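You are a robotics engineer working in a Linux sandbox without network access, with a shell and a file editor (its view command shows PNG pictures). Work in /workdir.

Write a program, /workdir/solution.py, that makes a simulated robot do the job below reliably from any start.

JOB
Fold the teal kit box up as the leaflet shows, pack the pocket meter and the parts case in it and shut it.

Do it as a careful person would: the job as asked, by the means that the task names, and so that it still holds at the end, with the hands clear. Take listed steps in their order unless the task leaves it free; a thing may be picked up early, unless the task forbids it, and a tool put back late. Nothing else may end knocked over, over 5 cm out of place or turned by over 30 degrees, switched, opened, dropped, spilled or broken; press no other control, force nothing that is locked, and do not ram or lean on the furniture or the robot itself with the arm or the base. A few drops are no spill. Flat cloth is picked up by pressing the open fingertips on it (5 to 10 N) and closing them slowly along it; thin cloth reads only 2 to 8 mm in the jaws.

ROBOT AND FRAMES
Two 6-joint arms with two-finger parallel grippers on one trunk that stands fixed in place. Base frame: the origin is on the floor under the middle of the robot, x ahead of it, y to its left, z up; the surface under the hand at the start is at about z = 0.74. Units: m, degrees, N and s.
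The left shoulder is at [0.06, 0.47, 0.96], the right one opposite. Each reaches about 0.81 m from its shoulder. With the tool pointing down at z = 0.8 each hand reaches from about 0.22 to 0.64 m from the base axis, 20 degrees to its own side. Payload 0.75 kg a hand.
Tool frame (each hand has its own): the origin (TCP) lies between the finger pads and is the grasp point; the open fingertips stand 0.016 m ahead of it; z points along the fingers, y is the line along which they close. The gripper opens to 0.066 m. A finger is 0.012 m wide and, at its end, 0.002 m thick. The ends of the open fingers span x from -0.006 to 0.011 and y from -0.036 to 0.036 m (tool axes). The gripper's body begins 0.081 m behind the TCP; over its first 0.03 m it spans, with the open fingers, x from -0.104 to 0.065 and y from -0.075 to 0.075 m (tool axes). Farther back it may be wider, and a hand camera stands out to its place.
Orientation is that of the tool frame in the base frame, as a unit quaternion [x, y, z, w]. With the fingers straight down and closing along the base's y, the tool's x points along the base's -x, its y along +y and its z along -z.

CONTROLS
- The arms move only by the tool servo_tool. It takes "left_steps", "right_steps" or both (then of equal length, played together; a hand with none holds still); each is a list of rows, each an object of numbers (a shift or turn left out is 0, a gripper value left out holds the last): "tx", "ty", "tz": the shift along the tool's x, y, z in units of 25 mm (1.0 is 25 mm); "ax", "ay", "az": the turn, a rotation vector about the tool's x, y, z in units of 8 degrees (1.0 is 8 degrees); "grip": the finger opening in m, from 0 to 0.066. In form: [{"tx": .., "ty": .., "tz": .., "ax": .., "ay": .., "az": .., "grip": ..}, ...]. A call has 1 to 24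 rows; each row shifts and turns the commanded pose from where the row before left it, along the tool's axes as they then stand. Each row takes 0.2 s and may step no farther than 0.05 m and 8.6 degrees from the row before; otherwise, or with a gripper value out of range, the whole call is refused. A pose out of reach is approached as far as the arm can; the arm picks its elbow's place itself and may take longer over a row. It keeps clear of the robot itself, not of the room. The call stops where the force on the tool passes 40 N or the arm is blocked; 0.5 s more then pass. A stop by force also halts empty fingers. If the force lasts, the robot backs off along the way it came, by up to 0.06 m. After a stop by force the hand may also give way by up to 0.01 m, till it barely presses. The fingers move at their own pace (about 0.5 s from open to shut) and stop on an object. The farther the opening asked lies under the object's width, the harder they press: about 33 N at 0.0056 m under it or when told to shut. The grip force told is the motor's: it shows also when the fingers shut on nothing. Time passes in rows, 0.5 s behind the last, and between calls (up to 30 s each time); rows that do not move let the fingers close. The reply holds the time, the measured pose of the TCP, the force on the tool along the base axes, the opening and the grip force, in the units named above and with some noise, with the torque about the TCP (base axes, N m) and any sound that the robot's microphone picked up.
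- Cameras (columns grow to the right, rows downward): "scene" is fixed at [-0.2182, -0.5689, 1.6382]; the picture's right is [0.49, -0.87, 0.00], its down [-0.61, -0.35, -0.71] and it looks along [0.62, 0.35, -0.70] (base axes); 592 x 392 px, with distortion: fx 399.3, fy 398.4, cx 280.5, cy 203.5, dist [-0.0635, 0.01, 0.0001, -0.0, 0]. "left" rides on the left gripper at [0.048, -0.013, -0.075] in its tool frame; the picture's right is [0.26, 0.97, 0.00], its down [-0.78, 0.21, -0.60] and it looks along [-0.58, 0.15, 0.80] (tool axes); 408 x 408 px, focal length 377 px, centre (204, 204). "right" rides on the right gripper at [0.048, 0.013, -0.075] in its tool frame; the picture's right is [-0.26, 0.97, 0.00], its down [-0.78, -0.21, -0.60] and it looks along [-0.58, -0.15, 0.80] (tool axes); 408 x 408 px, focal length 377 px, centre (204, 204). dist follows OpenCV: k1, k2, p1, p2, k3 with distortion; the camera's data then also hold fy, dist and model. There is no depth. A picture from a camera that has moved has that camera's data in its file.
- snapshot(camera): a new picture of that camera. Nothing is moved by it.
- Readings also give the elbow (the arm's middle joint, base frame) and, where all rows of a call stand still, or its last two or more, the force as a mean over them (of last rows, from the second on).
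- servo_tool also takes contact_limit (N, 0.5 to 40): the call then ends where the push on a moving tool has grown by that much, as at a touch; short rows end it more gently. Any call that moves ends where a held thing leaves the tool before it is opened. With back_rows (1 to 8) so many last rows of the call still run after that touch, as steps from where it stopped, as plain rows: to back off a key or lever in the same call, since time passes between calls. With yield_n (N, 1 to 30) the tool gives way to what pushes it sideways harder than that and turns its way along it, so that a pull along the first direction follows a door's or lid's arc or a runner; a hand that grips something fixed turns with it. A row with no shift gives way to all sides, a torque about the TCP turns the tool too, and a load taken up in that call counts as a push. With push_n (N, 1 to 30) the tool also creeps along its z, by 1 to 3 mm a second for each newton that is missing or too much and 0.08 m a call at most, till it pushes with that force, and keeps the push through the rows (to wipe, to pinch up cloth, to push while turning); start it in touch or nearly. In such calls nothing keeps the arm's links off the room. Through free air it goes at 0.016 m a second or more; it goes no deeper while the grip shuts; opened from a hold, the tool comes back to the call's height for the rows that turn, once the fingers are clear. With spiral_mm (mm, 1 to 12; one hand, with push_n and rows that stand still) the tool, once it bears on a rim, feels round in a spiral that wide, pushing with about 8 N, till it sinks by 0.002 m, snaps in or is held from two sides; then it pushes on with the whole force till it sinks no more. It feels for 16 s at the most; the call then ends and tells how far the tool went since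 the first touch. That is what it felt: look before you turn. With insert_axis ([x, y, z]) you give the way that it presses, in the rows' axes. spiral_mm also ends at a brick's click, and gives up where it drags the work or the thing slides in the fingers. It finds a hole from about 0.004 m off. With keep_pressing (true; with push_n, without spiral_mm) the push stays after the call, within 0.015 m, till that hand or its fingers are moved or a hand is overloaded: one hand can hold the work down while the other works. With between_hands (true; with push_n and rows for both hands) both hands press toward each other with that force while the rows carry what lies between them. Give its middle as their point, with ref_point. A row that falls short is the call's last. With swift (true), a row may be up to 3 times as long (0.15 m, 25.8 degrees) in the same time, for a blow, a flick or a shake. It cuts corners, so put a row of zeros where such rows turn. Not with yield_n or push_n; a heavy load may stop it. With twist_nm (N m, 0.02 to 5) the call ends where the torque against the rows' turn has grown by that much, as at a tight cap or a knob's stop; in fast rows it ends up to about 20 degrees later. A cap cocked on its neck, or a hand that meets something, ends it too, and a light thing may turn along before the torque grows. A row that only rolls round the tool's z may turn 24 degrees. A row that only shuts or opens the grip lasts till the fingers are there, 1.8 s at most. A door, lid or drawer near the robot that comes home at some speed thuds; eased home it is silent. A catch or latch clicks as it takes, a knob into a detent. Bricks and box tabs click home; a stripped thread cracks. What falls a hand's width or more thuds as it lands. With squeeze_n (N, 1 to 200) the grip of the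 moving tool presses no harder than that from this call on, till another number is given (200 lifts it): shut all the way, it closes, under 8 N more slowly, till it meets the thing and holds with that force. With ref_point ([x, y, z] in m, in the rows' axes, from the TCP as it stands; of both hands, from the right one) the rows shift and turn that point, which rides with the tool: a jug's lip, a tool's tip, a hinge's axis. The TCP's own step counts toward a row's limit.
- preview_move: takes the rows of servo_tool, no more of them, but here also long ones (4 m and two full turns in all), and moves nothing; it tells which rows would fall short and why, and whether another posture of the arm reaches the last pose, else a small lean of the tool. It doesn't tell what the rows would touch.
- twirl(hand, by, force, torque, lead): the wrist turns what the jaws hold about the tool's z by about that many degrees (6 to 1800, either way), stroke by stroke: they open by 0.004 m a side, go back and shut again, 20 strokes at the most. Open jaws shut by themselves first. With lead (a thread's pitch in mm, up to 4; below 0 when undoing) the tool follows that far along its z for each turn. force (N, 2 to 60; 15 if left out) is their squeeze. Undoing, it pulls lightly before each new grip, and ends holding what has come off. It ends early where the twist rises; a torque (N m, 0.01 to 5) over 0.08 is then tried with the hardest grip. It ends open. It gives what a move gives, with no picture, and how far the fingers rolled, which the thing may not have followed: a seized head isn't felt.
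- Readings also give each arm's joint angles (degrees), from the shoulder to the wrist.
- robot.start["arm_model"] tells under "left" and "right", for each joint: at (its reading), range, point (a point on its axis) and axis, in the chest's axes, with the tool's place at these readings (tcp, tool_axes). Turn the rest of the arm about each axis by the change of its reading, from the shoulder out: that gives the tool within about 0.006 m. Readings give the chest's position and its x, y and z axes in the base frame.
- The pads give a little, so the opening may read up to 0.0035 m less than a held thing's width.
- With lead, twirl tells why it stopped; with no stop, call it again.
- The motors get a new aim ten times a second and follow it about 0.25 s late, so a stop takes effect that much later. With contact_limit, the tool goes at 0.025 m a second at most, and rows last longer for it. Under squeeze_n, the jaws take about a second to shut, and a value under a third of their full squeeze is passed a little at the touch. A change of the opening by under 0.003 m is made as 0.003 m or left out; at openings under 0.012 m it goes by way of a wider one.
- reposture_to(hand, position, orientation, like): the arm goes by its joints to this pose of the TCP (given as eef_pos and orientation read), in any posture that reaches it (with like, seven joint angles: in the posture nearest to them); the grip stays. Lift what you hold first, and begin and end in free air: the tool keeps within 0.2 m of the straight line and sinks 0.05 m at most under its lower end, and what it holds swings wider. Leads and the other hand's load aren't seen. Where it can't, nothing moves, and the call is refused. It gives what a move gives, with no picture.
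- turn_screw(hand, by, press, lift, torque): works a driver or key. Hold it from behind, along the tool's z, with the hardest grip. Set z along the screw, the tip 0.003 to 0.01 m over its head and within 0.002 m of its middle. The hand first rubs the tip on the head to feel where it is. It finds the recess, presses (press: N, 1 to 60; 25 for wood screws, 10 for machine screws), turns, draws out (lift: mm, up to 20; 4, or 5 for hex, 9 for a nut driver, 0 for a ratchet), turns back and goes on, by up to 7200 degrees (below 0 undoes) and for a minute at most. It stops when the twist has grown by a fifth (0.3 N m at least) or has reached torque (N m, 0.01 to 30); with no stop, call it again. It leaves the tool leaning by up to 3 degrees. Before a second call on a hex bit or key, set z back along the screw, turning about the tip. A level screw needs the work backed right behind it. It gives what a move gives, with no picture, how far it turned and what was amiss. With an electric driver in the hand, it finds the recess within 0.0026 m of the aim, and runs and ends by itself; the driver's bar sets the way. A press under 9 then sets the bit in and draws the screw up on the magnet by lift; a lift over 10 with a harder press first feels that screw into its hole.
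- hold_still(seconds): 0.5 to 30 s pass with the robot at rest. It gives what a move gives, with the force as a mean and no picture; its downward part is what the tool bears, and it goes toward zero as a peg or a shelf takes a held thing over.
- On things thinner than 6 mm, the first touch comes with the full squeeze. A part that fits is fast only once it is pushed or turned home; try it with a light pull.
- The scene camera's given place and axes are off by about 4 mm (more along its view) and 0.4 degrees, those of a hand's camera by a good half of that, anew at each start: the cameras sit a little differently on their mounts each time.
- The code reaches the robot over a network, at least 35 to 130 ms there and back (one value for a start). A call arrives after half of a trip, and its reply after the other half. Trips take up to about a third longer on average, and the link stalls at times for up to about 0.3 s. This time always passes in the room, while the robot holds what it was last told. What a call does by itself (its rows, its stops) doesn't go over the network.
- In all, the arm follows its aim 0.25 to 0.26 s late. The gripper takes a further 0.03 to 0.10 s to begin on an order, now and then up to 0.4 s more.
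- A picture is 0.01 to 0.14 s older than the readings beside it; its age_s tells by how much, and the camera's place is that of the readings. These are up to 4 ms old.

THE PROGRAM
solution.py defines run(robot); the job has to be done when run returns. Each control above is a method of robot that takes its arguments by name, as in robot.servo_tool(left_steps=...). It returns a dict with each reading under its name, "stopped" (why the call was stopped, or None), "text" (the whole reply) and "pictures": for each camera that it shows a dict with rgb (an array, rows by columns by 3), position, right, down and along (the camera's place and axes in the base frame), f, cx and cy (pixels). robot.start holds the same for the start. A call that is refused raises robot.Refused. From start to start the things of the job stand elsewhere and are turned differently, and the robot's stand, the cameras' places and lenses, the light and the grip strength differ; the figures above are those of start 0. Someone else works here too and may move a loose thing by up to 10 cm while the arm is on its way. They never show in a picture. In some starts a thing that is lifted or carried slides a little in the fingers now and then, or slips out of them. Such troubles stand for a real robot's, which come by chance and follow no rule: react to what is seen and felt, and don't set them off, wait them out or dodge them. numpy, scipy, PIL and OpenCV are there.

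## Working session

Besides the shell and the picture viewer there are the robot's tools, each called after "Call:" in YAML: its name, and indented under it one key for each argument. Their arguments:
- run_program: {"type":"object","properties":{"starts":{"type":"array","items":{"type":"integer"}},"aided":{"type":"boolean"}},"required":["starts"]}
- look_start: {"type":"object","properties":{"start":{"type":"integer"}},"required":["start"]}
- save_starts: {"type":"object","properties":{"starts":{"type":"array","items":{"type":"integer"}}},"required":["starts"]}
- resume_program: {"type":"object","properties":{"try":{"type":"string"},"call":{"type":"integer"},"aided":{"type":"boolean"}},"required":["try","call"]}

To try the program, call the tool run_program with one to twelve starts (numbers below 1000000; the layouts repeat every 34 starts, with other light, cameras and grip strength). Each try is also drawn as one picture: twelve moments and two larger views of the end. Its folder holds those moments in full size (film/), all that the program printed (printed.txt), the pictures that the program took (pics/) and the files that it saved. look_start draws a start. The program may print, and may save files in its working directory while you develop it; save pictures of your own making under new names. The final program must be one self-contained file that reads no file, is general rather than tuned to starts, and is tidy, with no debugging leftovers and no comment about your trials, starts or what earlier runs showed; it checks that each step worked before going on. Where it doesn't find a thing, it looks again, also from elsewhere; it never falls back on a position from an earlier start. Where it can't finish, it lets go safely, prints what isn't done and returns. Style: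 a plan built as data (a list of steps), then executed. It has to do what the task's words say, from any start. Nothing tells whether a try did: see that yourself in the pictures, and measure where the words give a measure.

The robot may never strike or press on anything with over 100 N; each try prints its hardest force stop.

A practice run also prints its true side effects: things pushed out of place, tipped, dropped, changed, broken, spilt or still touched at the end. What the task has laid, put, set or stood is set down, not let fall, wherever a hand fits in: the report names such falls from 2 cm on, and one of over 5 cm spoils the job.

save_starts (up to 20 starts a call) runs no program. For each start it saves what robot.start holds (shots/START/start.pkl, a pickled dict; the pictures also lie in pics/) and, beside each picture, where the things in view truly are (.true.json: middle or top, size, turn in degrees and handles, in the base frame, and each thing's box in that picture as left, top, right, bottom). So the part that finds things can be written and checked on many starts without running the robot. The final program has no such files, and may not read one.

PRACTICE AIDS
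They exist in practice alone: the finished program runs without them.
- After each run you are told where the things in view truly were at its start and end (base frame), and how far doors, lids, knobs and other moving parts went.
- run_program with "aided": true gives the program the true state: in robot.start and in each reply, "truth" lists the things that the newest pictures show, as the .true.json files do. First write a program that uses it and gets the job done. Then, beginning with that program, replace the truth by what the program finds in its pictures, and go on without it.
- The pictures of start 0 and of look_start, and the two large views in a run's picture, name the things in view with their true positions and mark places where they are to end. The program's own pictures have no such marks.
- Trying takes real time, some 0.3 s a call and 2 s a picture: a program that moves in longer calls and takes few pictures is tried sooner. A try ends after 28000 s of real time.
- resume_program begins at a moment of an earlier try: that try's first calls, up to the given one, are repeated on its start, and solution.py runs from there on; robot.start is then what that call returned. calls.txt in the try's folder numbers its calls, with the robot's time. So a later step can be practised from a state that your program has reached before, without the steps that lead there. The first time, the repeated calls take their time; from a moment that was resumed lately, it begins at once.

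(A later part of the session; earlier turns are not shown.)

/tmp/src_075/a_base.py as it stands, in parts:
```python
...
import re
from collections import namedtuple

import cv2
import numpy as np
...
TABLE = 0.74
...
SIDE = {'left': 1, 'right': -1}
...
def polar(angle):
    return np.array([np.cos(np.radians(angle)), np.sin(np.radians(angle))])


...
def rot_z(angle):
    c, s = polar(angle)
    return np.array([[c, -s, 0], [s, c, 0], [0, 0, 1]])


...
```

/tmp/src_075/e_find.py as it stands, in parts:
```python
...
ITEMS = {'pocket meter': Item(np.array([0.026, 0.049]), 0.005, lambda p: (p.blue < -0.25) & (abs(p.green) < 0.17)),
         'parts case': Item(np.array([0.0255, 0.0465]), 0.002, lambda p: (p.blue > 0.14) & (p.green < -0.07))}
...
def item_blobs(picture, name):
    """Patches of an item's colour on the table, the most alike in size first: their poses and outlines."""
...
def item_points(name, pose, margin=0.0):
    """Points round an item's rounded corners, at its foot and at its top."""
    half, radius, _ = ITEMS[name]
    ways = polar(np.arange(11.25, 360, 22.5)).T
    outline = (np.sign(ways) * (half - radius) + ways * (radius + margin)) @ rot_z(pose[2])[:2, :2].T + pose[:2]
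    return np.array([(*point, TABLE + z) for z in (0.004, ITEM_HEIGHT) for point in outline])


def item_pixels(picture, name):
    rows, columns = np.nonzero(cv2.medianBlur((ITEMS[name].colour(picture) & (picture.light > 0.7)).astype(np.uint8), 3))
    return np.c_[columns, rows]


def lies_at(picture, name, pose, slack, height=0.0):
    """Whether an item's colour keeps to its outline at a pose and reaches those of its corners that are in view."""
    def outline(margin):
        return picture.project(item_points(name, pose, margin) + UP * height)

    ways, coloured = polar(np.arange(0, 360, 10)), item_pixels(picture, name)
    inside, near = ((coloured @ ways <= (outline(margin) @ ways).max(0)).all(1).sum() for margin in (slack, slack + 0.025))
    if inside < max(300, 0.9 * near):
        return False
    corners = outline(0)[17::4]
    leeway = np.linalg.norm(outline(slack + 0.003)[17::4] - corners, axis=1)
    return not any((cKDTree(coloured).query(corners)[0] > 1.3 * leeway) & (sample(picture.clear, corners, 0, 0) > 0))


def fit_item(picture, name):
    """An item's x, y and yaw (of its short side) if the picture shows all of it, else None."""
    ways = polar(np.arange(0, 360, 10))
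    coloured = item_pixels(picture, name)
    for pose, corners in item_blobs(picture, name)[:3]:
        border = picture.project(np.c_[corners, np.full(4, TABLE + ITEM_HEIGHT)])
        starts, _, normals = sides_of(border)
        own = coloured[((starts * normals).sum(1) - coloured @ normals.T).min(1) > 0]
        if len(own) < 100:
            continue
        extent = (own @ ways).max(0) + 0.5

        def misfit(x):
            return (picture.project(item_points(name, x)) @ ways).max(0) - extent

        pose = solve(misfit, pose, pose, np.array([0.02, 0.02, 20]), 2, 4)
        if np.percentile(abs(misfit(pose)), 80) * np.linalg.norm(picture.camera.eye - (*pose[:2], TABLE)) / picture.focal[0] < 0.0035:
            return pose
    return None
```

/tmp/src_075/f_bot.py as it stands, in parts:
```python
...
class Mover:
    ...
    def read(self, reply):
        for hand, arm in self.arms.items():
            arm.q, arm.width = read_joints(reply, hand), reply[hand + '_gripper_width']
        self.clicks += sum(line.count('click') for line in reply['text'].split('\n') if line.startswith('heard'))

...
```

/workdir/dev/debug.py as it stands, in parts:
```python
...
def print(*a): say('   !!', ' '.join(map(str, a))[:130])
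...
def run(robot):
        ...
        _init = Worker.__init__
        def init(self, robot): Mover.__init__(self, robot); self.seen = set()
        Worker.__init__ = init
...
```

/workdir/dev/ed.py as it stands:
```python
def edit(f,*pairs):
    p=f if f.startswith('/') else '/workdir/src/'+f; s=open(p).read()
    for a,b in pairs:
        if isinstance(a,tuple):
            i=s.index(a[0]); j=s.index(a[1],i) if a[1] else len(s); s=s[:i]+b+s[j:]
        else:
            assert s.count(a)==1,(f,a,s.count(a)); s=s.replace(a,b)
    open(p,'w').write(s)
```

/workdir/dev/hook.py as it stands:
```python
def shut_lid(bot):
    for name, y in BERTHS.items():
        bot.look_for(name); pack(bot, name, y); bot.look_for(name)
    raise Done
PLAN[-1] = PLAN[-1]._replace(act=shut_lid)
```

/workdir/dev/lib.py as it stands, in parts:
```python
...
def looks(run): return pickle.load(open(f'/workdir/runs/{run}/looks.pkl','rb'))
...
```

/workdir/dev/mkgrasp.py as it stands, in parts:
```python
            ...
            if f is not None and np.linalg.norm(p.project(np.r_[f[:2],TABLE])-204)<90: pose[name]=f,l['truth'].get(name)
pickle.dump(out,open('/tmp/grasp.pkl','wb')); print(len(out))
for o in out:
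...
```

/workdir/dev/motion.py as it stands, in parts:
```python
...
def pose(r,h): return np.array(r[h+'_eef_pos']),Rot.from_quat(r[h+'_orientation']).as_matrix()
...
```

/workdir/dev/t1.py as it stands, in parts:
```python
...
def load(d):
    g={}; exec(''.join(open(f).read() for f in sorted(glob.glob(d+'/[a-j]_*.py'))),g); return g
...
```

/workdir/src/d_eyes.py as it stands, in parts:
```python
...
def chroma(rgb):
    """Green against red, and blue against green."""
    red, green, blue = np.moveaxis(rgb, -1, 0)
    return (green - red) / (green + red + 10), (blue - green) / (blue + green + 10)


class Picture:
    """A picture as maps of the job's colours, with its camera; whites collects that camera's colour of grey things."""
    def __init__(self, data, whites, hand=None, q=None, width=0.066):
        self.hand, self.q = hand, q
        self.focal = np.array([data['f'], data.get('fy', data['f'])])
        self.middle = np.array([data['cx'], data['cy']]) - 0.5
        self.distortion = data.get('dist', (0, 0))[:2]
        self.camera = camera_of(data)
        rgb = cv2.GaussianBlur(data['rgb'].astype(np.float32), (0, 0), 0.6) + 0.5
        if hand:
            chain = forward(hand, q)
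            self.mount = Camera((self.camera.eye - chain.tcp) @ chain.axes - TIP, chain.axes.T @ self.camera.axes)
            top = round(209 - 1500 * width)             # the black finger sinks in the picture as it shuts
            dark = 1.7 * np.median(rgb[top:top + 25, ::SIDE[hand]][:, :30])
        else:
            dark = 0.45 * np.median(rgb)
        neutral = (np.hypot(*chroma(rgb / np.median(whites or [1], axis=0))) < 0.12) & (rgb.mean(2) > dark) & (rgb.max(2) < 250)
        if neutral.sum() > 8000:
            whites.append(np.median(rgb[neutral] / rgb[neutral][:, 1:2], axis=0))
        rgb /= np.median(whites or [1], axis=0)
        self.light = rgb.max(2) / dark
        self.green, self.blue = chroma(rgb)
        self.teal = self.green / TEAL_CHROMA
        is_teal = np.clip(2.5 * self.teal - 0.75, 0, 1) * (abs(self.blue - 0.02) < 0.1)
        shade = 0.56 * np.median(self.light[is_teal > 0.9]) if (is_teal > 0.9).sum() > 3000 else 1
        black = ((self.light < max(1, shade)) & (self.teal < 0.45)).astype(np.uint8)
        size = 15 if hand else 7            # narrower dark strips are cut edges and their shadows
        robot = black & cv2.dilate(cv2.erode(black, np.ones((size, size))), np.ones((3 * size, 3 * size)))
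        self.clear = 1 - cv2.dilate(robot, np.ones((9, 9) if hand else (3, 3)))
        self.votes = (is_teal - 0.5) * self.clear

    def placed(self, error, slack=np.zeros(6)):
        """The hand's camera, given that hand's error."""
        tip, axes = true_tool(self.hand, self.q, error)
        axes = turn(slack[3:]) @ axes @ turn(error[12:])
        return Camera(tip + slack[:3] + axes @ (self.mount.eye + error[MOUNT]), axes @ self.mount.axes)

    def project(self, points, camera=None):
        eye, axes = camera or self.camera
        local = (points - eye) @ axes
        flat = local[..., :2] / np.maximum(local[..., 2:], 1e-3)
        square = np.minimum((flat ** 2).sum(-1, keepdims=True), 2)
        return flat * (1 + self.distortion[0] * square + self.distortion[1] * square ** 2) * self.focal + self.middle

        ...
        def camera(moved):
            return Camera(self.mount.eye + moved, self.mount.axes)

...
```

View /workdir/view/a.png

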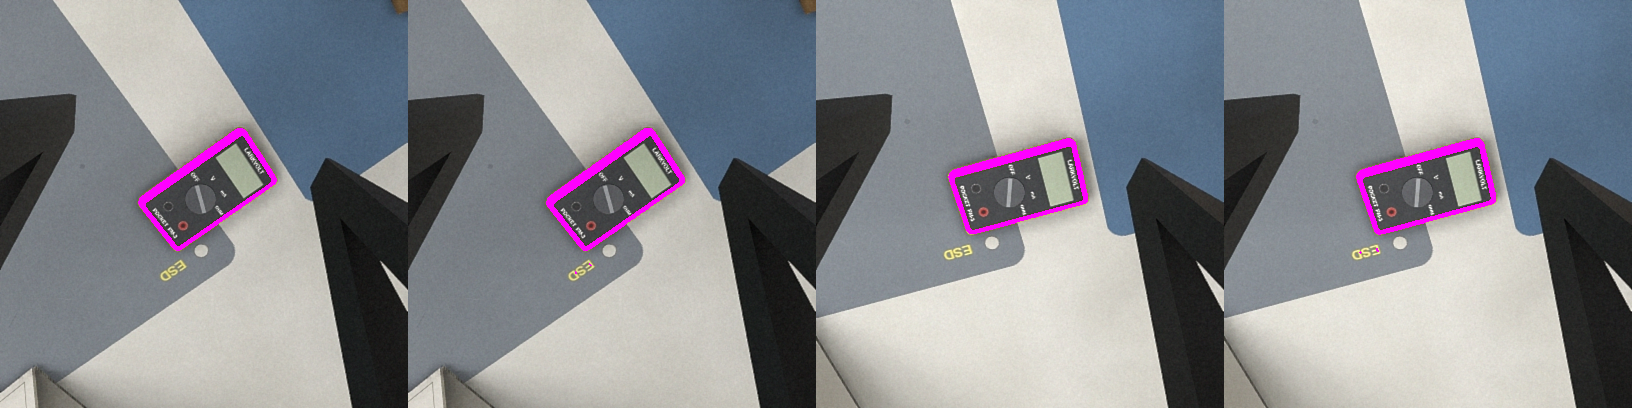

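```bash
cd /workdir && cat > dev/t2.py <<'E'
import glob,pickle
exec(''.join(open(f).read() for f in sorted(glob.glob('/workdir/src/[a-j]_*.py'))))
np.set_printoptions(precision=2,suppress=True,linewidth=200)
out=[]
for d in sorted(glob.glob('/workdir/runs/0[67]*_start*')):
    try: L=pickle.load(open(d+'/looks.pkl','rb'))
    except Exception: continue
    if not L or L[0]['n']>10: continue
    W={h:[] for h in ('left','right',None)}; k=0
    for l in L:
        if l['kind']!='snap' or not l['hand'] or 'truth' not in l: continue
        name=next((n for n in ITEMS if n in l['step']),None)
        if not name and len(W[l['hand']])>5: continue
        p=Picture(l['data'],W[l['hand']],l['hand'],l['q'])
        t=l['truth'].get(name)
        if t and t['centre'][2]<0.76: out.append(dict(run=d[14:],n=l['n'],name=name,data=l['data'],hand=l['hand'],q=l['q'],error=l['error'],white=np.median(W[l['hand']],axis=0),truth=t))
pickle.dump(out,open('/tmp/items.pkl','wb')); print(len(out))
E
time python3 dev/t2.py
cat > dev/t3.py <<'E'
import glob,pickle
exec(''.join(open(f).read() for f in sorted(glob.glob('/workdir/src/[a-j]_*.py'))))
np.set_printoptions(precision=2,suppress=True,linewidth=200)
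rows=[]; ims=[]
for o in pickle.load(open('/tmp/items.pkl','rb')):
    if o['name']!='pocket meter': continue
    p=Picture(o['data'],[o['white']]*9,o['hand'],o['q']); p.camera=p.placed(o['error']); t=o['truth']
    px=item_pixels(p,o['name']); pose=(*t['centre'][:2],t['yaw']); ways=polar(np.arange(0,360,10))
    ins=[(px@ways<=(p.project(item_points(o['name'],pose,m))@ways).max(0)).all(1) for m in (0.009,0.05)]
    own=px[ins[0]]; oth=px[ins[1]&~ins[0]]
    if len(own)<300: continue
    b=p.blue[own[:,1],own[:,0]]; c=p.blue[oth[:,1],oth[:,0]]
    rows.append((len(oth)/len(own),o,len(own),np.percentile(b,[10,50,75]),len(oth),np.percentile(c,[0,10,50]) if len(c) else None))
print(np.percentile([r[3] for r in rows],[0,5,50,95,100],axis=0).T)
rows.sort(key=lambda r:-r[0])
for r in rows[:18]:
    print(r[1]['run'],r[1]['n'],r[2:]); ims.append(cv2.resize(r[1]['data']['rgb'][...,::-1],(240,240),interpolation=cv2.INTER_AREA))
cv2.imwrite('/workdir/view/a.png',np.vstack([np.hstack(ims[i:i+6]) for i in (0,6,12)]))
E
python3 dev/t3.py
```

```text
996
[[-0.69 -0.66 -0.6  -0.52 -0.42]
 [-0.6  -0.54 -0.42 -0.36 -0.33]
 [-0.51 -0.4  -0.34 -0.3  -0.28]]
060_start13 326 (4211, array([-0.66, -0.5 , -0.39]), 525, array([-0.38, -0.35, -0.29]))
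068_start36 360 (4010, array([-0.65, -0.5 , -0.39]), 429, array([-0.37, -0.34, -0.29]))
075_start68 341 (4011, array([-0.64, -0.48, -0.38]), 379, array([-0.36, -0.32, -0.28]))
068_start51 50 (7014, array([-0.65, -0.5 , -0.38]), 653, array([-0.35, -0.32, -0.3 ]))
068_start51 48 (4772, array([-0.62, -0.47, -0.36]), 344, array([-0.32, -0.29, -0.27]))
066_start17 57 (3016, array([-0.62, -0.47, -0.36]), 215, array([-0.36, -0.33, -0.29]))
075_start68 357 (3728, array([-0.63, -0.47, -0.37]), 222, array([-0.34, -0.31, -0.29]))
075_start81 398 (3845, array([-0.58, -0.44, -0.35]), 212, array([-0.3 , -0.29, -0.28]))
060_start14 353 (4003, array([-0.6 , -0.47, -0.37]), 143, array([-0.32, -0.31, -0.28]))
075_start68 368 (7239, array([-0.63, -0.5 , -0.36]), 249, array([-0.38, -0.35, -0.31]))
068_start76 346 (4136, array([-0.63, -0.5 , -0.38]), 135, array([-0.38, -0.32, -0.29]))
075_start82 358 (3560, array([-0.61, -0.46, -0.35]), 108, array([-0.3 , -0.29, -0.27]))
068_start76 348 (6361, array([-0.64, -0.54, -0.4 ]), 192, array([-0.35, -0.33, -0.3 ]))
066_start17 59 (5359, array([-0.63, -0.52, -0.39]), 151, array([-0.37, -0.34, -0.29]))
075_start86 401 (4118, array([-0.65, -0.5 , -0.37]), 104, array([-0.34, -0.31, -0.29]))
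075_start86 355 (4204, array([-0.65, -0.49, -0.37]), 101, array([-0.33, -0.31, -0.28]))
075_start86 417 (4055, array([-0.66, -0.5 , -0.38]), 96, array([-0.34, -0.31, -0.29]))
066_start18 335 (3801, array([-0.63, -0.5 , -0.38]), 88, array([-0.33, -0.31, -0.28]))
real	1m21.376s
user	1m16.548s
sys	0m3.177s
```

View /workdir/view/a.png

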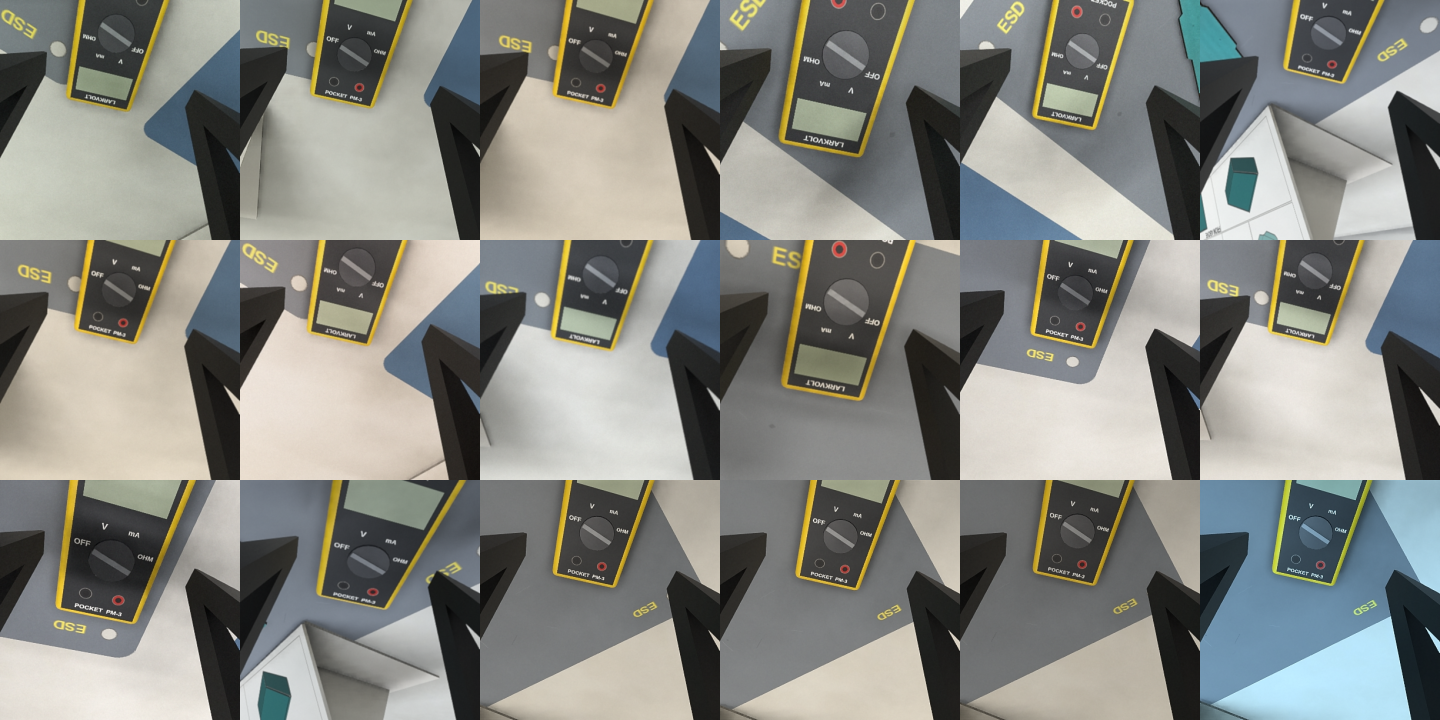

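```bash
cd /workdir && cat > dev/t4.py <<'E'
import glob,pickle
exec(''.join(open(f).read() for f in sorted(glob.glob('/workdir/src/[a-j]_*.py'))))
np.set_printoptions(precision=2,suppress=True,linewidth=200)
A=[];B=[]; Wh={}
for o in pickle.load(open('/tmp/items.pkl','rb')):
    Wh[o['run'],o['hand']]=o['white']
    if o['name']!='pocket meter': continue
    p=Picture(o['data'],[o['white']]*9,o['hand'],o['q']); p.camera=p.placed(o['error']); t=o['truth']
    px=item_pixels(p,o['name']); pose=(*t['centre'][:2],t['yaw']); ways=polar(np.arange(0,360,10))
    ins=[(px@ways<=(p.project(item_points(o['name'],pose,m))@ways).max(0)).all(1) for m in (0.012,0.05)]
    own=px[ins[0]]; oth=px[ins[1]&~ins[0]]
    if len(own)<300: continue
    A.append(np.c_[p.green[own[:,1],own[:,0]],p.blue[own[:,1],own[:,0]]][::10]); B.append(np.c_[p.green[oth[:,1],oth[:,0]],p.blue[oth[:,1],oth[:,0]]])
A=np.concatenate(A);B=np.concatenate(B)
gb=np.arange(-0.16,0.07,0.02); bb=np.arange(-0.65,-0.24,0.05)
print(gb)
for X in (A,B):
    H=np.histogram2d(X[:,1],X[:,0],[bb,gb])[0]; print((H/len(X)*1000).round().astype(int))
w=np.array(list(Wh.values())); print(np.percentile(w,[0,5,50,95,100],axis=0).T); print({k:v for k,v in Wh.items() if '18' in k[0]})
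ims=[]
for l in pickle.load(open('/workdir/runs/066_start18/looks.pkl','rb')):
    if l['kind']=='snap' and l['hand']=='left' and l['n']>290: ims.append(cv2.resize(l['data']['rgb'][...,::-1],(200,200),interpolation=cv2.INTER_AREA)); print(l['n'],l['step'])
cv2.imwrite('/workdir/view/a.png',np.hstack(ims[:8]))
E
python3 dev/t4.py
```

```text
[-0.16 -0.14 -0.12 -0.1  -0.08 -0.06 -0.04 -0.02 -0.    0.02  0.04  0.06]
[[ 0  0 66 60  5  0  0  0  0  0  0]
 [ 0  0 38 79 11  1  0  0  0  0  0]
 [ 0  0 15 66 18  3  0  0  0  0  0]
 [ 0  0  6 59 24  5  1  0  0  0  0]
 [ 0  0  3 66 32 11  3  1  0  0  0]
 [ 0  0  1 67 48 17  5  1  0  0  0]
 [ 0  0  0 40 58 26 11  3  1  0  0]
 [ 0  0  0 13 54 19  9  3  1  1  0]]
[[  0   0   0   0   0   0   0   0   0   0   0]
 [  0   0   0   0   0   0   0   0   0   0   0]
 [  0   0   0   0   0   0   0   0   0   0   0]
 [  0   0   0   0   1   0   0   0   0   0   0]
 [  0   0   0   0   1   0   0   0   0   0   0]
 [  0   0   0   0   0  19   0   0   0   0   0]
 [  0   0   0   0   0 200  90   2   0   0   0]
 [  5   1   0   0   0 163 445  56   0   0   0]]
[[0.76 0.94 0.98 1.03 1.07]
 [1.   1.   1.   1.   1.  ]
 [0.88 0.95 1.02 1.08 1.18]]
{('066_start18', 'right'): array([0.97, 1.  , 1.02], dtype=float32), ('066_start18', 'left'): array([0.76, 1.  , 1.18], dtype=float32)}
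331 pack the pocket meter
333 pack the pocket meter
335 pack the pocket meter
337 pack the pocket meter
347 pack the pocket meter
349 pack the pocket meter
351 pack the parts case
370 pack the parts case
378 shut the lid
```

View /workdir/view/a.png

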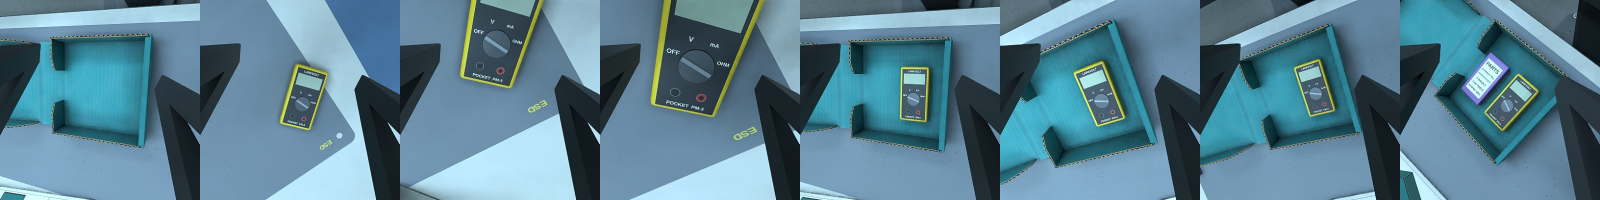

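```bash
cd /workdir && python3 - <<'E'
exec(open('/workdir/dev/ed.py').read())
edit('d_eyes.py',
("""            dark = 1.7 * np.median(rgb[top:top + 25, ::SIDE[hand]][:, :30])
        else:
            dark = 0.45 * np.median(rgb)
        neutral = (np.hypot(*chroma(rgb / np.median(whites or [1], axis=0))) < 0.12) & (rgb.mean(2) > dark) & (rgb.max(2) < 250)
        if neutral.sum() > 8000:
            whites.append(np.median(rgb[neutral] / rgb[neutral][:, 1:2], axis=0))
        rgb /= np.median(whites or [1], axis=0)
""","""            grey = rgb[top:top + 25, ::SIDE[hand]][:, :30]
            dark = 1.7 * np.median(grey)
        else:
            grey, dark = rgb, 0.45 * np.median(rgb)
        white = np.median(grey / grey[..., 1:2], axis=(0, 1))
        neutral = (np.hypot(*chroma(rgb / white)) < 0.12) & (rgb.mean(2) > dark) & (rgb.max(2) < 250)
        if neutral.sum() > 8000:
            white = np.median(rgb[neutral] / rgb[neutral][:, 1:2], axis=0)
            whites.append(white)
        rgb /= np.median(whites, axis=0) if len(whites) > 2 else white
"""))
E
python3 dev/t2.py
cat > dev/t5.py <<'E'
import glob,pickle
exec(''.join(open(f).read() for f in sorted(glob.glob('/workdir/src/[a-j]_*.py'))))
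np.set_printoptions(precision=2,suppress=True,linewidth=200)
def variant(strict,size):
    def item_pixels(picture,name):
        m=ITEMS[name].colour(picture)&(picture.light>0.7)
        if strict and name=='pocket meter': m&=picture.blue+3*picture.green<strict
        m=cv2.medianBlur(m.astype(np.uint8),3)
        _,labels,stats,_=cv2.connectedComponentsWithStats(cv2.dilate(m,np.ones((3,3))))
        rows,columns=np.nonzero(m&(stats[:,2:4].max(1)>size)[labels]); return np.c_[columns,rows]
    return item_pixels
V=[(0,0),(0,50),(-0.48,0),(-0.48,50),(-0.52,0),(-0.52,50)]
R=[];S=[];w=[]
for o in pickle.load(open('/tmp/items.pkl','rb')):
    p=Picture(o['data'],[o['white']]*9,o['hand'],o['q']); p.camera=p.placed(o['error']); t=o['truth']; pose=(*t['centre'][:2],t['yaw']); name=o['name']; w.append(o['white'])
    if p.camera.eye[2]>TABLE+0.2:
        if np.linalg.norm(p.project(np.r_[pose[:2],TABLE])-204)>90: continue
        r=[]
        for v in V:
            item_pixels=variant(*v); f=fit_item(p,name); r.append([np.nan]*3 if f is None else [*((f[:2]-pose[:2])*1000),(f[2]-pose[2]+90)%180-90])
        R.append((o,np.array(r)))
    else:
        r=[]; ways=polar(np.arange(0,360,10))
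        for v in V:
            px=variant(*v)(p,name); a,b=[(px@ways<=(p.project(item_points(name,pose,m))@ways).max(0)).all(1).sum() for m in (0.012,0.04)]; r.append((a,1-a/max(b,1)))
        S.append((o,np.array(r)))
print(np.percentile(w,[0,5,50,95,100],axis=0).T)
for name in ITEMS:
    a=np.array([r for o,r in R if o['name']==name]); print(name,len(a),'fits',np.isfinite(a[...,0]).sum(0))
    print(' change mm',np.nanpercentile(np.linalg.norm(a[:,:,:2]-a[:,:1,:2],axis=2),[50,95,100],axis=0).T.tolist()); print(' yaw',np.nanpercentile(abs(a[...,2]),[50,95,100],axis=0).T.round(1).tolist())
    s=np.array([r for o,r in S if o['name']==name]); print(' close',len(s),'min px',s[...,0].min(0),'stray max',s[...,1].max(0))
for o,r in R:
    if np.isnan(r).any(): print(o['run'],o['n'],o['name'],np.isfinite(r[:,0])*1)
E
time python3 dev/t5.py 2>&1 | cut -c1-330
```

```text
996
[[0.76 0.93 0.98 1.05 1.07]
 [1.   1.   1.   1.   1.  ]
 [0.88 0.94 1.01 1.08 1.18]]
pocket meter 261 fits [259 260 244 232 221 194]
 change mm [[0.0, 0.0, 0.0], [0.0, 0.0, 0.5756647727127117], [0.11518490165422776, 0.4428242247407218, 0.7293579086656764], [0.10843224779702856, 0.3682641486012768, 0.6555408026802069], [0.14112238739373592, 0.41977710990485645, 1.0884974613154184], [0.1319132011594359, 0.3537637857716816, 0.4996229493705899]]
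 yaw [[0.4, 1.0, 1.5], [0.4, 1.1, 1.5], [0.4, 1.1, 1.4], [0.4, 1.1, 1.4], [0.4, 1.2, 1.8], [0.4, 1.2, 1.8]]
 close 221 min px [67.  0. 12.  0.  8.  0.] stray max [0.09 1.   0.01 1.   0.   1.  ]
parts case 238 fits [238 238 238 238 238 238]
 change mm [[0.0, 0.0, 0.0], [0.0, 0.0, 0.0], [0.0, 0.0, 0.0], [0.0, 0.0, 0.0], [0.0, 0.0, 0.0], [0.0, 0.0, 0.0]]
 yaw [[0.4, 1.1, 1.5], [0.4, 1.1, 1.5], [0.4, 1.1, 1.5], [0.4, 1.1, 1.5], [0.4, 1.1, 1.5], [0.4, 1.1, 1.5]]
 close 118 min px [580.   0. 580.   0. 580.   0.] stray max [0. 1. 0. 1. 0. 1.]
060_start11 103 pocket meter [1 1 1 1 1 0]
060_start14 365 pocket meter [1 1 1 1 0 0]
060_start5 45 pocket meter [1 1 1 1 0 0]
060_start5 81 pocket meter [1 1 1 1 1 0]
060_start9 54 pocket meter [1 1 1 1 1 0]
060_start9 68 pocket meter [0 1 1 1 1 1]
060_start9 106 pocket meter [0 1 1 1 1 1]
066_start15 53 pocket meter [1 1 0 0 0 0]
066_start15 71 pocket meter [1 1 0 0 0 0]
066_start15 93 pocket meter [1 1 0 0 0 0]
066_start15 396 pocket meter [1 1 0 0 0 0]
066_start15 410 pocket meter [1 1 0 0 0 0]
066_start15 412 pocket meter [1 1 1 1 0 0]
066_start16 345 pocket meter [1 1 0 0 0 0]
066_start16 347 pocket meter [1 1 0 0 0 0]
066_start17 351 pocket meter [1 1 0 0 0 0]
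066_start43 54 pocket meter [1 1 1 1 1 0]
068_start34 47 pocket meter [1 1 0 0 0 0]
068_start34 63 pocket meter [1 1 1 1 0 0]
068_start34 85 pocket meter [1 1 1 1 0 0]
068_start34 362 pocket meter [1 1 1 1 1 0]
068_start34 376 pocket meter [1 1 1 1 0 0]
068_start34 378 pocket meter [1 1 1 1 1 0]
068_start35 118 pocket meter [1 1 1 1 1 0]
068_start35 413 pocket meter [1 1 1 1 0 0]
068_start37 346 pocket meter [1 1 1 1 0 0]
068_start38 89 pocket meter [1 1 1 1 0 0]
068_start38 358 pocket meter [1 1 1 0 0 0]
068_start38 360 pocket meter [1 1 1 1 0 0]
068_start40 370 pocket meter [1 1 1 1 0 0]
068_start40 384 pocket meter [1 1 0 0 0 0]
068_start40 386 pocket meter [1 1 1 1 0 0]
068_start45 409 pocket meter [1 1 0 0 0 0]
068_start45 411 pocket meter [1 1 0 0 0 0]
068_start46 83 pocket meter [1 1 1 0 0 0]
068_start46 366 pocket meter [1 1 1 1 1 0]
068_start51 44 pocket meter [1 1 1 1 1 0]
068_start51 81 pocket meter [1 1 1 1 1 0]
068_start51 325 pocket meter [1 1 1 0 0 0]
068_start51 339 pocket meter [1 1 1 0 0 0]
068_start76 48 pocket meter [1 1 1 1 1 0]
075_start69 358 pocket meter [1 1 1 1 1 0]
075_start71 112 pocket meter [1 1 1 1 1 0]
075_start71 372 pocket meter [1 1 1 1 1 0]
075_start71 388 pocket meter [1 1 1 1 1 0]
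075_start71 404 pocket meter [1 1 1 1 0 0]
075_start71 420 pocket meter [1 1 1 1 1 0]
075_start71 436 pocket meter [1 1 1 1 1 0]
075_start71 452 pocket meter [1 1 1 1 1 0]
075_start73 53 pocket meter [1 1 0 0 0 0]
075_start73 55 pocket meter [1 0 0 0 0 0]
075_start73 70 pocket meter [1 1 1 0 1 0]
075_start73 92 pocket meter [1 1 0 0 0 0]
075_start73 385 pocket meter [1 1 1 1 1 0]
075_start73 401 pocket meter [1 1 1 0 1 0]
075_start73 417 pocket meter [1 1 1 0 0 0]
075_start73 433 pocket meter [1 1 1 0 1 0]
075_start73 449 pocket meter [1 1 1 0 0 0]
075_start73 465 pocket meter [1 1 1 0 1 0]
075_start73 481 pocket meter [1 1 1 0 1 0]
075_start81 411 pocket meter [1 1 0 0 0 0]
075_start81 413 pocket meter [1 1 0 0 0 0]
075_start82 102 pocket meter [1 1 1 1 1 0]
075_start82 372 pocket meter [1 1 1 1 1 0]
075_start82 388 pocket meter [1 1 1 1 1 0]
075_start82 404 pocket meter [1 1 1 1 0 0]
075_start82 420 pocket meter [1 1 1 1 0 0]
075_start82 436 pocket meter [1 1 1 1 0 0]
075_start82 452 pocket meter [1 1 1 0 0 0]
real	3m15.575s
user	2m53.939s
sys	0m21.942s
```

```bash
cd /workdir && cat > dev/t6.py <<'E'
import glob,pickle
exec(''.join(open(f).read() for f in sorted(glob.glob('/workdir/src/[a-j]_*.py'))))
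np.set_printoptions(precision=2,suppress=True,linewidth=200)
def variant(dil,size):
    def item_pixels(picture,name):
        m=cv2.medianBlur((ITEMS[name].colour(picture)&(picture.light>0.7)).astype(np.uint8),3)
        _,labels,stats,_=cv2.connectedComponentsWithStats(cv2.dilate(m,np.ones((dil,dil))))
        rows,columns=np.nonzero(m&(stats[:,2:4].max(1)>size)[labels]); return np.c_[columns,rows]
    return item_pixels
V=[(1,0),(3,50),(5,50),(7,55),(9,55)]
R=[];ims=[]
for o in pickle.load(open('/tmp/items.pkl','rb')):
    if o['name']!='pocket meter': continue
    p=Picture(o['data'],[o['white']]*9,o['hand'],o['q']); p.camera=p.placed(o['error']); t=o['truth']; pose=(*t['centre'][:2],t['yaw']); name=o['name']
    if p.camera.eye[2]>TABLE+0.2 and np.linalg.norm(p.project(np.r_[pose[:2],TABLE])-204)<90:
        r=[]
        for v in V:
            item_pixels=variant(*v); r.append(fit_item(p,name) is not None)
        if not all(r): print(o['run'],o['n'],np.array(r)*1)
        item_pixels=variant(1,0); px=item_pixels(p,name)
        # how much of the outline is covered
        out=p.project(item_points(name,pose)[16:]); R.append((len(px),o,px))
R.sort(key=lambda r:r[0]); seen=set()
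for n,o,px in R:
    if o['run'] in seen: continue
    seen.add(o['run']); im=o['data']['rgb'][...,::-1].copy(); im[px[:,1],px[:,0]]=(255,0,255); c=px.mean(0).astype(int); im=np.pad(im,((100,100),(100,100),(0,0)))[c[1]:c[1]+200,c[0]:c[0]+200]; ims.append(im)
    if len(ims)==12: break
cv2.imwrite('/workdir/view/a.png',np.vstack([np.hstack(ims[:6]),np.hstack(ims[6:])]))
E
time python3 dev/t6.py 2>&1 | cut -c1-330
```

```text
060_start9 68 [0 1 1 1 1]
060_start9 106 [0 1 1 1 0]
075_start73 55 [1 0 0 0 1]
real	1m27.424s
user	1m16.858s
sys	0m9.637s
```

View /workdir/view/a.png

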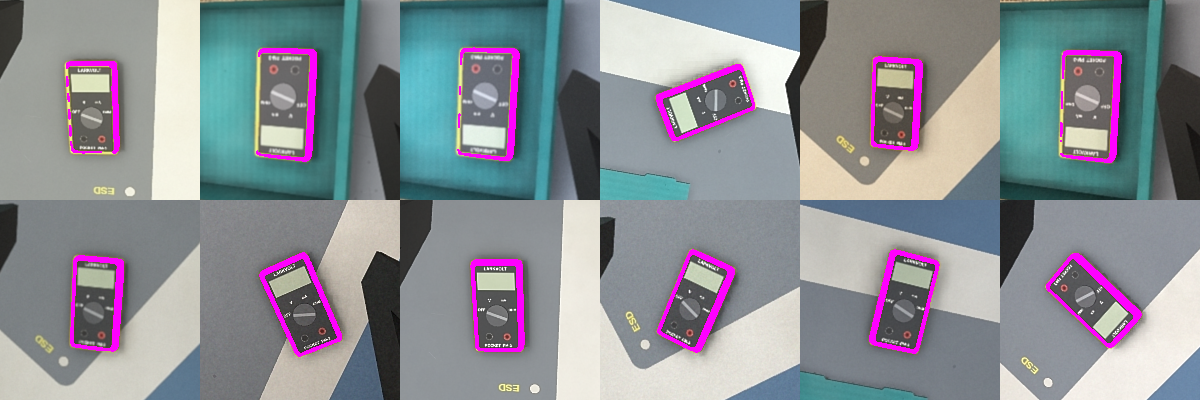

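```bash
cd /workdir && python3 - <<'E'
exec(open('/workdir/dev/ed.py').read())
edit('e_find.py',
("""def item_pixels(picture, name):
    rows, columns = np.nonzero(cv2.medianBlur((ITEMS[name].colour(picture) & (picture.light > 0.7)).astype(np.uint8), 3))
    return np.c_[columns, rows]
""","""def item_pixels(picture, name, span=0):
    \"\"\"Pixels of an item's colour in patches of more than some span, which leaves out print on the mat.\"\"\"
    mask = cv2.medianBlur((ITEMS[name].colour(picture) & (picture.light > 0.7)).astype(np.uint8), 3)
    _, patches, boxes, _ = cv2.connectedComponentsWithStats(cv2.dilate(mask, np.ones((5, 5))))
    return np.argwhere(mask & (boxes[:, 2:4].max(1) > span)[patches])[:, ::-1]
"""),
("max(300, 0.9 * near)","max(300, 0.8 * near)"),
("""    coloured = item_pixels(picture, name)
    for pose, corners in item_blobs(picture, name)[:3]:
""","""    for (pose, corners), span in product(item_blobs(picture, name)[:3], (50, 0)):
        coloured = item_pixels(picture, name, span)
"""))
edit('a_base.py',("from collections import namedtuple\n","from collections import namedtuple\nfrom itertools import product\n"))
E
cat > dev/t7.py <<'E'
import glob,pickle
exec(''.join(open(f).read() for f in sorted(glob.glob('/workdir/src/[a-j]_*.py'))))
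I=pickle.load(open('/tmp/items.pkl','rb')); Wh={(o['run'],o['hand']):o['white'] for o in I}
res={}
for o in pickle.load(open('/tmp/grasp.pkl','rb')):
    w=Wh.get((o['run'],o['hand'])); p=Picture(o['data'],[] if w is None else [w]*9,o['hand'],o['q']); p.camera=p.placed(o['error'])
    m=np.linalg.norm(np.subtract(o['was']['centre'],o['now']['centre']))>0.003; r=lies_at(p,o['name'],o['pose'],0.005)
    res[m,r]=res.get((m,r),0)+1
    if m==r: print(o['run'],o['n'],o['name'],m,r)
    if not m:
        for sh in ((0.015,0),(-0.015,0),(0,0.025),(0,-0.025)):
            q=o['pose'].copy(); q[:2]+=rot_z(q[2])[:2,:2]@sh; k=('shift',sh,lies_at(p,o['name'],q,0.005)); res[k]=res.get(k,0)+1
print(res); n=0;tot=0
for o in I:
    p=Picture(o['data'],[o['white']]*9,o['hand'],o['q']); p.camera=p.placed(o['error']); t=o['truth']
    if p.camera.eye[2]>TABLE+0.2 and np.linalg.norm(p.project(np.r_[t['centre'][:2],TABLE])-204)<90: tot+=1; n+=fit_item(p,o['name']) is not None
print(n,tot)
E
python3 dev/t7.py
```

```text
{(np.False_, True): 205, ('shift', (0.015, 0), False): 205, ('shift', (-0.015, 0), False): 205, ('shift', (0, 0.025), False): 203, ('shift', (0, -0.025), False): 205, (np.True_, False): 8, ('shift', (0, 0.025), True): 2}
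499 499
```

```bash
cd /workdir && sed -i 's/def init(self, robot): Mover.__init__(self, robot); self.seen = set()/def init(self, robot): Mover.__init__(self, robot); self.seen = set(); self.whites = {c: [] for c in ("left", "right", "scene")}/' dev/debug.py && ls dev/opt.txt 2>/dev/null; ./mk && cp -r src /tmp/src_076 && cat s
```

```text
1931 solution.py
#!/bin/bash
# s [run] : short summary of each start: repeated acts, troubles, end
d=$(ls -d /workdir/runs/*_start* | sort | tail -1); n=${1:-$(basename $d | cut -d_ -f1)}
for x in /workdir/runs/${n}_start${2:-*}; do echo "== $(basename $x)"; python3 - $x/out.txt <<'P'
import sys,re
steps=[];rep=[]
for l in open(sys.argv[1]):
    l=l.rstrip()
    if re.match(r'\d+ #',l): steps.append([l.split()[0],0])
    elif l.startswith('   act'): steps[-1][1]+=1
    elif l.startswith(('   !!','   >>','end','Trace')) or 'Error' in l or 'poor' in l: rep.append(f'  [{steps[-1][0]}] '+l.strip()[:135])
print('  acts',' '.join(f'{a}:{b}' for a,b in steps if b>1)); print('\n'.join(rep))
P
done; date
```

Call:
run_program:
  starts: [39,47,48,49,52,53,70,74,75,78,79,80]
  aided: true

```text
start 39: the program ran to its end; ended at 1163 s after 423 calls; force stops 0; side effects: none; picture: runs/076_start39/film.png
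truly, at the start (base frame, m): teal kit box middle [0.342, -0.006, 0.741], turned 163.0 degrees; pocket meter middle [0.462, 0.326, 0.748], turned 92.0 degrees; teal kit box inside top [0.342, -0.008, 0.743], turned 163.0 degrees; parts case middle [0.43, -0.354, 0.748], turned 90.0 degrees; teal kit box left back ear middle [0.415, -0.145, 0.741], turned to 0.0 degrees (shut 90.0, open 0.0); teal kit box left lid wing middle [0.372, -0.247, 0.741], turned to 0.0 degrees (shut 90.0, open 0.0); teal kit box back wall middle [0.309, -0.112, 0.741], turned to -0.0 degrees (shut 90.0, open 0.0); teal kit box lid middle [0.277, -0.213, 0.741], turned to 0.0 degrees (shut 90.0, open 0.0); teal kit box left side middle [0.448, -0.039, 0.741], turned to 0.0 degrees (shut 90.0, open 0.0); teal kit box right back ear middle [0.203, -0.078, 0.741], turned to 0.0 degrees (shut 90.0, open 0.0); teal kit box lid flap middle [0.247, -0.31, 0.741], turned to 0.0 degrees (shut 90.0, open 0.0); teal kit box right front ear middle [0.27, 0.134, 0.741], turned to -0.0 degrees (shut 90.0, open 0.0); teal kit box wall top middle [0.384, 0.127, 0.741], turned to -0.0 degrees (shut 90.0, open 0.0); teal kit box inner wall middle [0.392, 0.153, 0.741], turned to -0.0 degrees (shut 90.0, open 0.0); teal kit box front wall middle [0.376, 0.1, 0.741], turned to -0.0 degrees (shut 90.0, open 0.0); teal kit box right side middle [0.236, 0.027, 0.741], turned to 0.0 degrees (shut 90.0, open 0.0)
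truly, at the end (base frame, m): teal kit box middle [0.371, 0.019, 0.741], turned -180.0 degrees; pocket meter middle [0.373, 0.05, 0.751], turned 90.0 degrees; teal kit box inside top [0.371, 0.018, 0.743], turned -180.0 degrees; parts case middle [0.372, -0.018, 0.751], turned 90.0 degrees; orange pulley middle [0.351, 0.525, 0.762], turned 180.0 degrees; teal kit box wall top middle [0.371, 0.103, 0.791], turned to 87.5 degrees (shut 90.0, open 0.0); pulley rest middle [0.35, 0.525, 0.745], turned -90.0 degrees; teal kit box front wall middle [0.371, 0.106, 0.766], turned to 89.4 degrees (shut 90.0, open 0.0); teal kit box back wall middle [0.371, -0.067, 0.766], turned to 90.3 degrees (shut 90.0, open 0.0); teal kit box right back ear middle [0.312, -0.064, 0.766], turned to 90.3 degrees (shut 90.0, open 0.0); teal kit box left back ear middle [0.431, -0.063, 0.766], turned to 90.2 degrees (shut 90.0, open 0.0); white bearing cap middle [0.389, 0.617, 0.762], turned -90.0 degrees; blue thumb nut middle [0.3, 0.61, 0.747], turned -90.0 degrees; teal kit box lid middle [0.371, 0.015, 0.787], turned to 92.0 degrees (shut 90.0, open 0.0); white bearing post middle [0.461, 0.617, 0.773], turned -90.0 degrees; teal kit box right side middle [0.284, 0.019, 0.766], turned to 89.5 degrees (shut 90.0, open 0.0)
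truly, parts that move: teal kit box left back ear turns from 90 (shut) to 0 (open) degrees: 0 at the start, -26.9 to 149.6 on the way, 90.2 at the end; teal kit box left lid wing turns from 90 (shut) to 0 (open) degrees: 0 at the start, -0.1 to 146.1 on the way, 87.9 at the end; teal kit box back wall turns from 90 (shut) to 0 (open) degrees: -0 at the start, -3 to 90.5 on the way, 90.3 at the end; teal kit box lid turns from 90 (shut) to 0 (open) degrees: 0 at the start, -4.2 to 92 on the way, 92 at the end; teal kit box left side turns from 90 (shut) to 0 (open) degrees: 0 at the start, 0 to 145.8 on the way, 89.5 at the end; teal kit box right back ear turns from 90 (shut) to 0 (open) degrees: 0 at the start, -24.4 to 151.1 on the way, 90.3 at the end; teal kit box lid flap turns from 90 (shut) to 0 (open) degrees: 0 at the start, -17.8 to 137 on the way, 88.3 at the end; teal kit box right front ear turns from 90 (shut) to 0 (open) degrees: -0 at the start, -24.4 to 152.6 on the way, 89.6 at the end

start 47: the program ran to its end; ended at 1154 s after 398 calls; force stops 0; side effects: none; picture: runs/076_start47/film.png
truly, at the start (base frame, m): teal kit box middle [0.476, 0.069, 0.741], turned 176.0 degrees; pocket meter middle [0.58, 0.393, 0.748], turned -68.0 degrees; teal kit box inside top [0.476, 0.067, 0.743], turned 176.0 degrees; parts case middle [0.472, -0.355, 0.748], turned -158.0 degrees; teal kit box inner wall middle [0.489, 0.235, 0.741], turned to 0.0 degrees (shut 90.0, open 0.0); teal kit box wall top middle [0.487, 0.207, 0.741], turned to -0.0 degrees (shut 90.0, open 0.0); teal kit box front wall middle [0.485, 0.18, 0.741], turned to -0.0 degrees (shut 90.0, open 0.0); teal kit box right front ear middle [0.374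, 0.189, 0.741], turned to -0.0 degrees (shut 90.0, open 0.0); teal kit box right back ear middle [0.357, -0.033, 0.741], turned to 0.0 degrees (shut 90.0, open 0.0); teal kit box right lid wing middle [0.358, -0.143, 0.741], turned to 0.0 degrees (shut 90.0, open 0.0); teal kit box left front ear middle [0.595, 0.172, 0.741], turned to -0.0 degrees (shut 90.0, open 0.0); teal kit box right side middle [0.365, 0.077, 0.741], turned to 0.0 degrees (shut 90.0, open 0.0); teal kit box back wall middle [0.467, -0.042, 0.741], turned to -0.0 degrees (shut 90.0, open 0.0); teal kit box lid middle [0.459, -0.148, 0.741], turned to 0.0 degrees (shut 90.0, open 0.0); teal kit box left side middle [0.587, 0.06, 0.741], turned to 0.0 degrees (shut 90.0, open 0.0); teal kit box lid flap middle [0.451, -0.249, 0.741], turned to 0.0 degrees (shut 90.0, open 0.0)
truly, at the end (base frame, m): teal kit box middle [0.366, 0.024, 0.741], turned 179.0 degrees; pocket meter middle [0.364, 0.054, 0.751], turned -91.0 degrees; teal kit box inside top [0.366, 0.022, 0.743], turned 179.0 degrees; parts case middle [0.365, -0.013, 0.751], turned -92.0 degrees; orange pulley middle [0.401, 0.525, 0.762], turned 180.0 degrees; teal kit box wall top middle [0.368, 0.107, 0.791], turned to 88.6 degrees (shut 90.0, open 0.0); pulley rest middle [0.4, 0.525, 0.745], turned -90.0 degrees; teal kit box front wall middle [0.368, 0.111, 0.766], turned to 89.4 degrees (shut 90.0, open 0.0); teal kit box inner wall middle [0.368, 0.103, 0.767], turned to 90.6 degrees (shut 90.0, open 0.0); teal kit box back wall middle [0.364, -0.063, 0.766], turned to 89.5 degrees (shut 90.0, open 0.0); teal kit box right back ear middle [0.305, -0.058, 0.766], turned to 89.6 degrees (shut 90.0, open 0.0); teal kit box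 left back ear middle [0.423, -0.061, 0.766], turned to 89.6 degrees (shut 90.0, open 0.0); white bearing cap middle [0.439, 0.617, 0.762], turned -90.0 degrees; teal kit box lid middle [0.366, 0.018, 0.787], turned to 92.8 degrees (shut 90.0, open 0.0); teal kit box right side middle [0.279, 0.026, 0.766], turned to 89.5 degrees (shut 90.0, open 0.0); teal kit box right lid wing middle [0.283, 0.023, 0.768], turned to 87.9 degrees (shut 90.0, open 0.0)
truly, parts that move: teal kit box inner wall turns from 90 (shut) to 0 (open) degrees: 0 at the start, -0.1 to 108.6 on the way, 90.6 at the end; teal kit box wall top turns from 90 (shut) to 0 (open) degrees: -0 at the start, -0.4 to 96.6 on the way, 88.6 at the end; teal kit box front wall turns from 90 (shut) to 0 (open) degrees: -0 at the start, -0.9 to 90.6 on the way, 89.4 at the end; teal kit box right front ear turns from 90 (shut) to 0 (open) degrees: -0 at the start, -27.5 to 152.7 on the way, 89.6 at the end; teal kit box right back ear turns from 90 (shut) to 0 (open) degrees: 0 at the start, -27.5 to 150.8 on the way, 89.6 at the end; teal kit box right lid wing turns from 90 (shut) to 0 (open) degrees: 0 at the start, 0 to 145 on the way, 87.9 at the end; teal kit box left front ear turns from 90 (shut) to 0 (open) degrees: -0 at the start, -27.9 to 151.3 on the way, 89.6 at the end; teal kit box right side turns from 90 (shut) to 0 (open) degrees: 0 at the start, 0 to 146 on the way, 89.5 at the end

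start 48: the program ran to its end; ended at 1203 s after 429 calls; force stops 0; side effects: none; picture: runs/076_start48/film.png
truly, at the start (base frame, m): teal kit box middle [0.425, -0.041, 0.741], turned 156.0 degrees; pocket meter middle [0.352, 0.311, 0.748], turned -23.0 degrees; teal kit box inside top [0.424, -0.043, 0.743], turned 156.0 degrees; parts case middle [0.332, -0.399, 0.75], turned -150.0 degrees; teal kit box back wall middle [0.379, -0.143, 0.741], turned to 0.0 degrees (shut 90.0, open 0.0); teal kit box lid middle [0.336, -0.24, 0.742], turned to 0.0 degrees (shut 90.0, open 0.0); teal kit box left back ear middle [0.481, -0.187, 0.741], turned to 0.0 degrees (shut 90.0, open 0.0); teal kit box left lid wing middle [0.427, -0.284, 0.742], turned to 0.0 degrees (shut 90.0, open 0.0); teal kit box right back ear middle [0.278, -0.097, 0.741], turned to 0.0 degrees (shut 90.0, open 0.0); teal kit box right lid wing middle [0.243, -0.201, 0.742], turned to 0.0 degrees (shut 90.0, open 0.0); teal kit box lid flap middle [0.295, -0.332, 0.741], turned to -0.0 degrees (shut 90.0, open 0.0); teal kit box left side middle [0.526, -0.086, 0.741], turned to 0.0 degrees (shut 90.0, open 0.0); teal kit box right side middle [0.323, 0.004, 0.741], turned to -0.0 degrees (shut 90.0, open 0.0); teal kit box right front ear middle [0.369, 0.107, 0.741], turned to -0.0 degrees (shut 90.0, open 0.0); teal kit box front wall middle [0.47, 0.06, 0.741], turned to -0.0 degrees (shut 90.0, open 0.0); teal kit box wall top middle [0.481, 0.086, 0.741], turned to 0.0 degrees (shut 90.0, open 0.0)
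truly, at the end (base frame, m): teal kit box middle [0.372, 0.023, 0.741], turned -179.0 degrees; pocket meter middle [0.372, 0.054, 0.751], turned 91.0 degrees; teal kit box inside top [0.372, 0.021, 0.743], turned -179.0 degrees; parts case middle [0.375, -0.019, 0.751], turned -89.0 degrees; orange pulley middle [0.351, 0.475, 0.762], turned 180.0 degrees; pulley rest middle [0.35, 0.475, 0.745], turned -90.0 degrees; teal kit box wall top middle [0.371, 0.107, 0.791], turned to 88.1 degrees (shut 90.0, open 0.0); teal kit box front wall middle [0.371, 0.11, 0.766], turned to 89.4 degrees (shut 90.0, open 0.0); teal kit box right back ear middle [0.314, -0.061, 0.766], turned to 90.5 degrees (shut 90.0, open 0.0); teal kit box back wall middle [0.374, -0.063, 0.766], turned to 90.3 degrees (shut 90.0, open 0.0); teal kit box left back ear middle [0.433, -0.059, 0.766], turned to 90.5 degrees (shut 90.0, open 0.0); motor parts holder middle [0.425, 0.595, 0.75], turned -90.0 degrees; teal kit box lid middle [0.372, 0.018, 0.787], turned to 92.0 degrees (shut 90.0, open 0.0); teal kit box right side middle [0.285, 0.022, 0.766], turned to 89.5 degrees (shut 90.0, open 0.0); teal kit box right lid wing middle [0.29, 0.019, 0.768], turned to 87.9 degrees (shut 90.0, open 0.0); teal kit box left side middle [0.459, 0.025, 0.766], turned to 89.5 degrees (shut 90.0, open 0.0)
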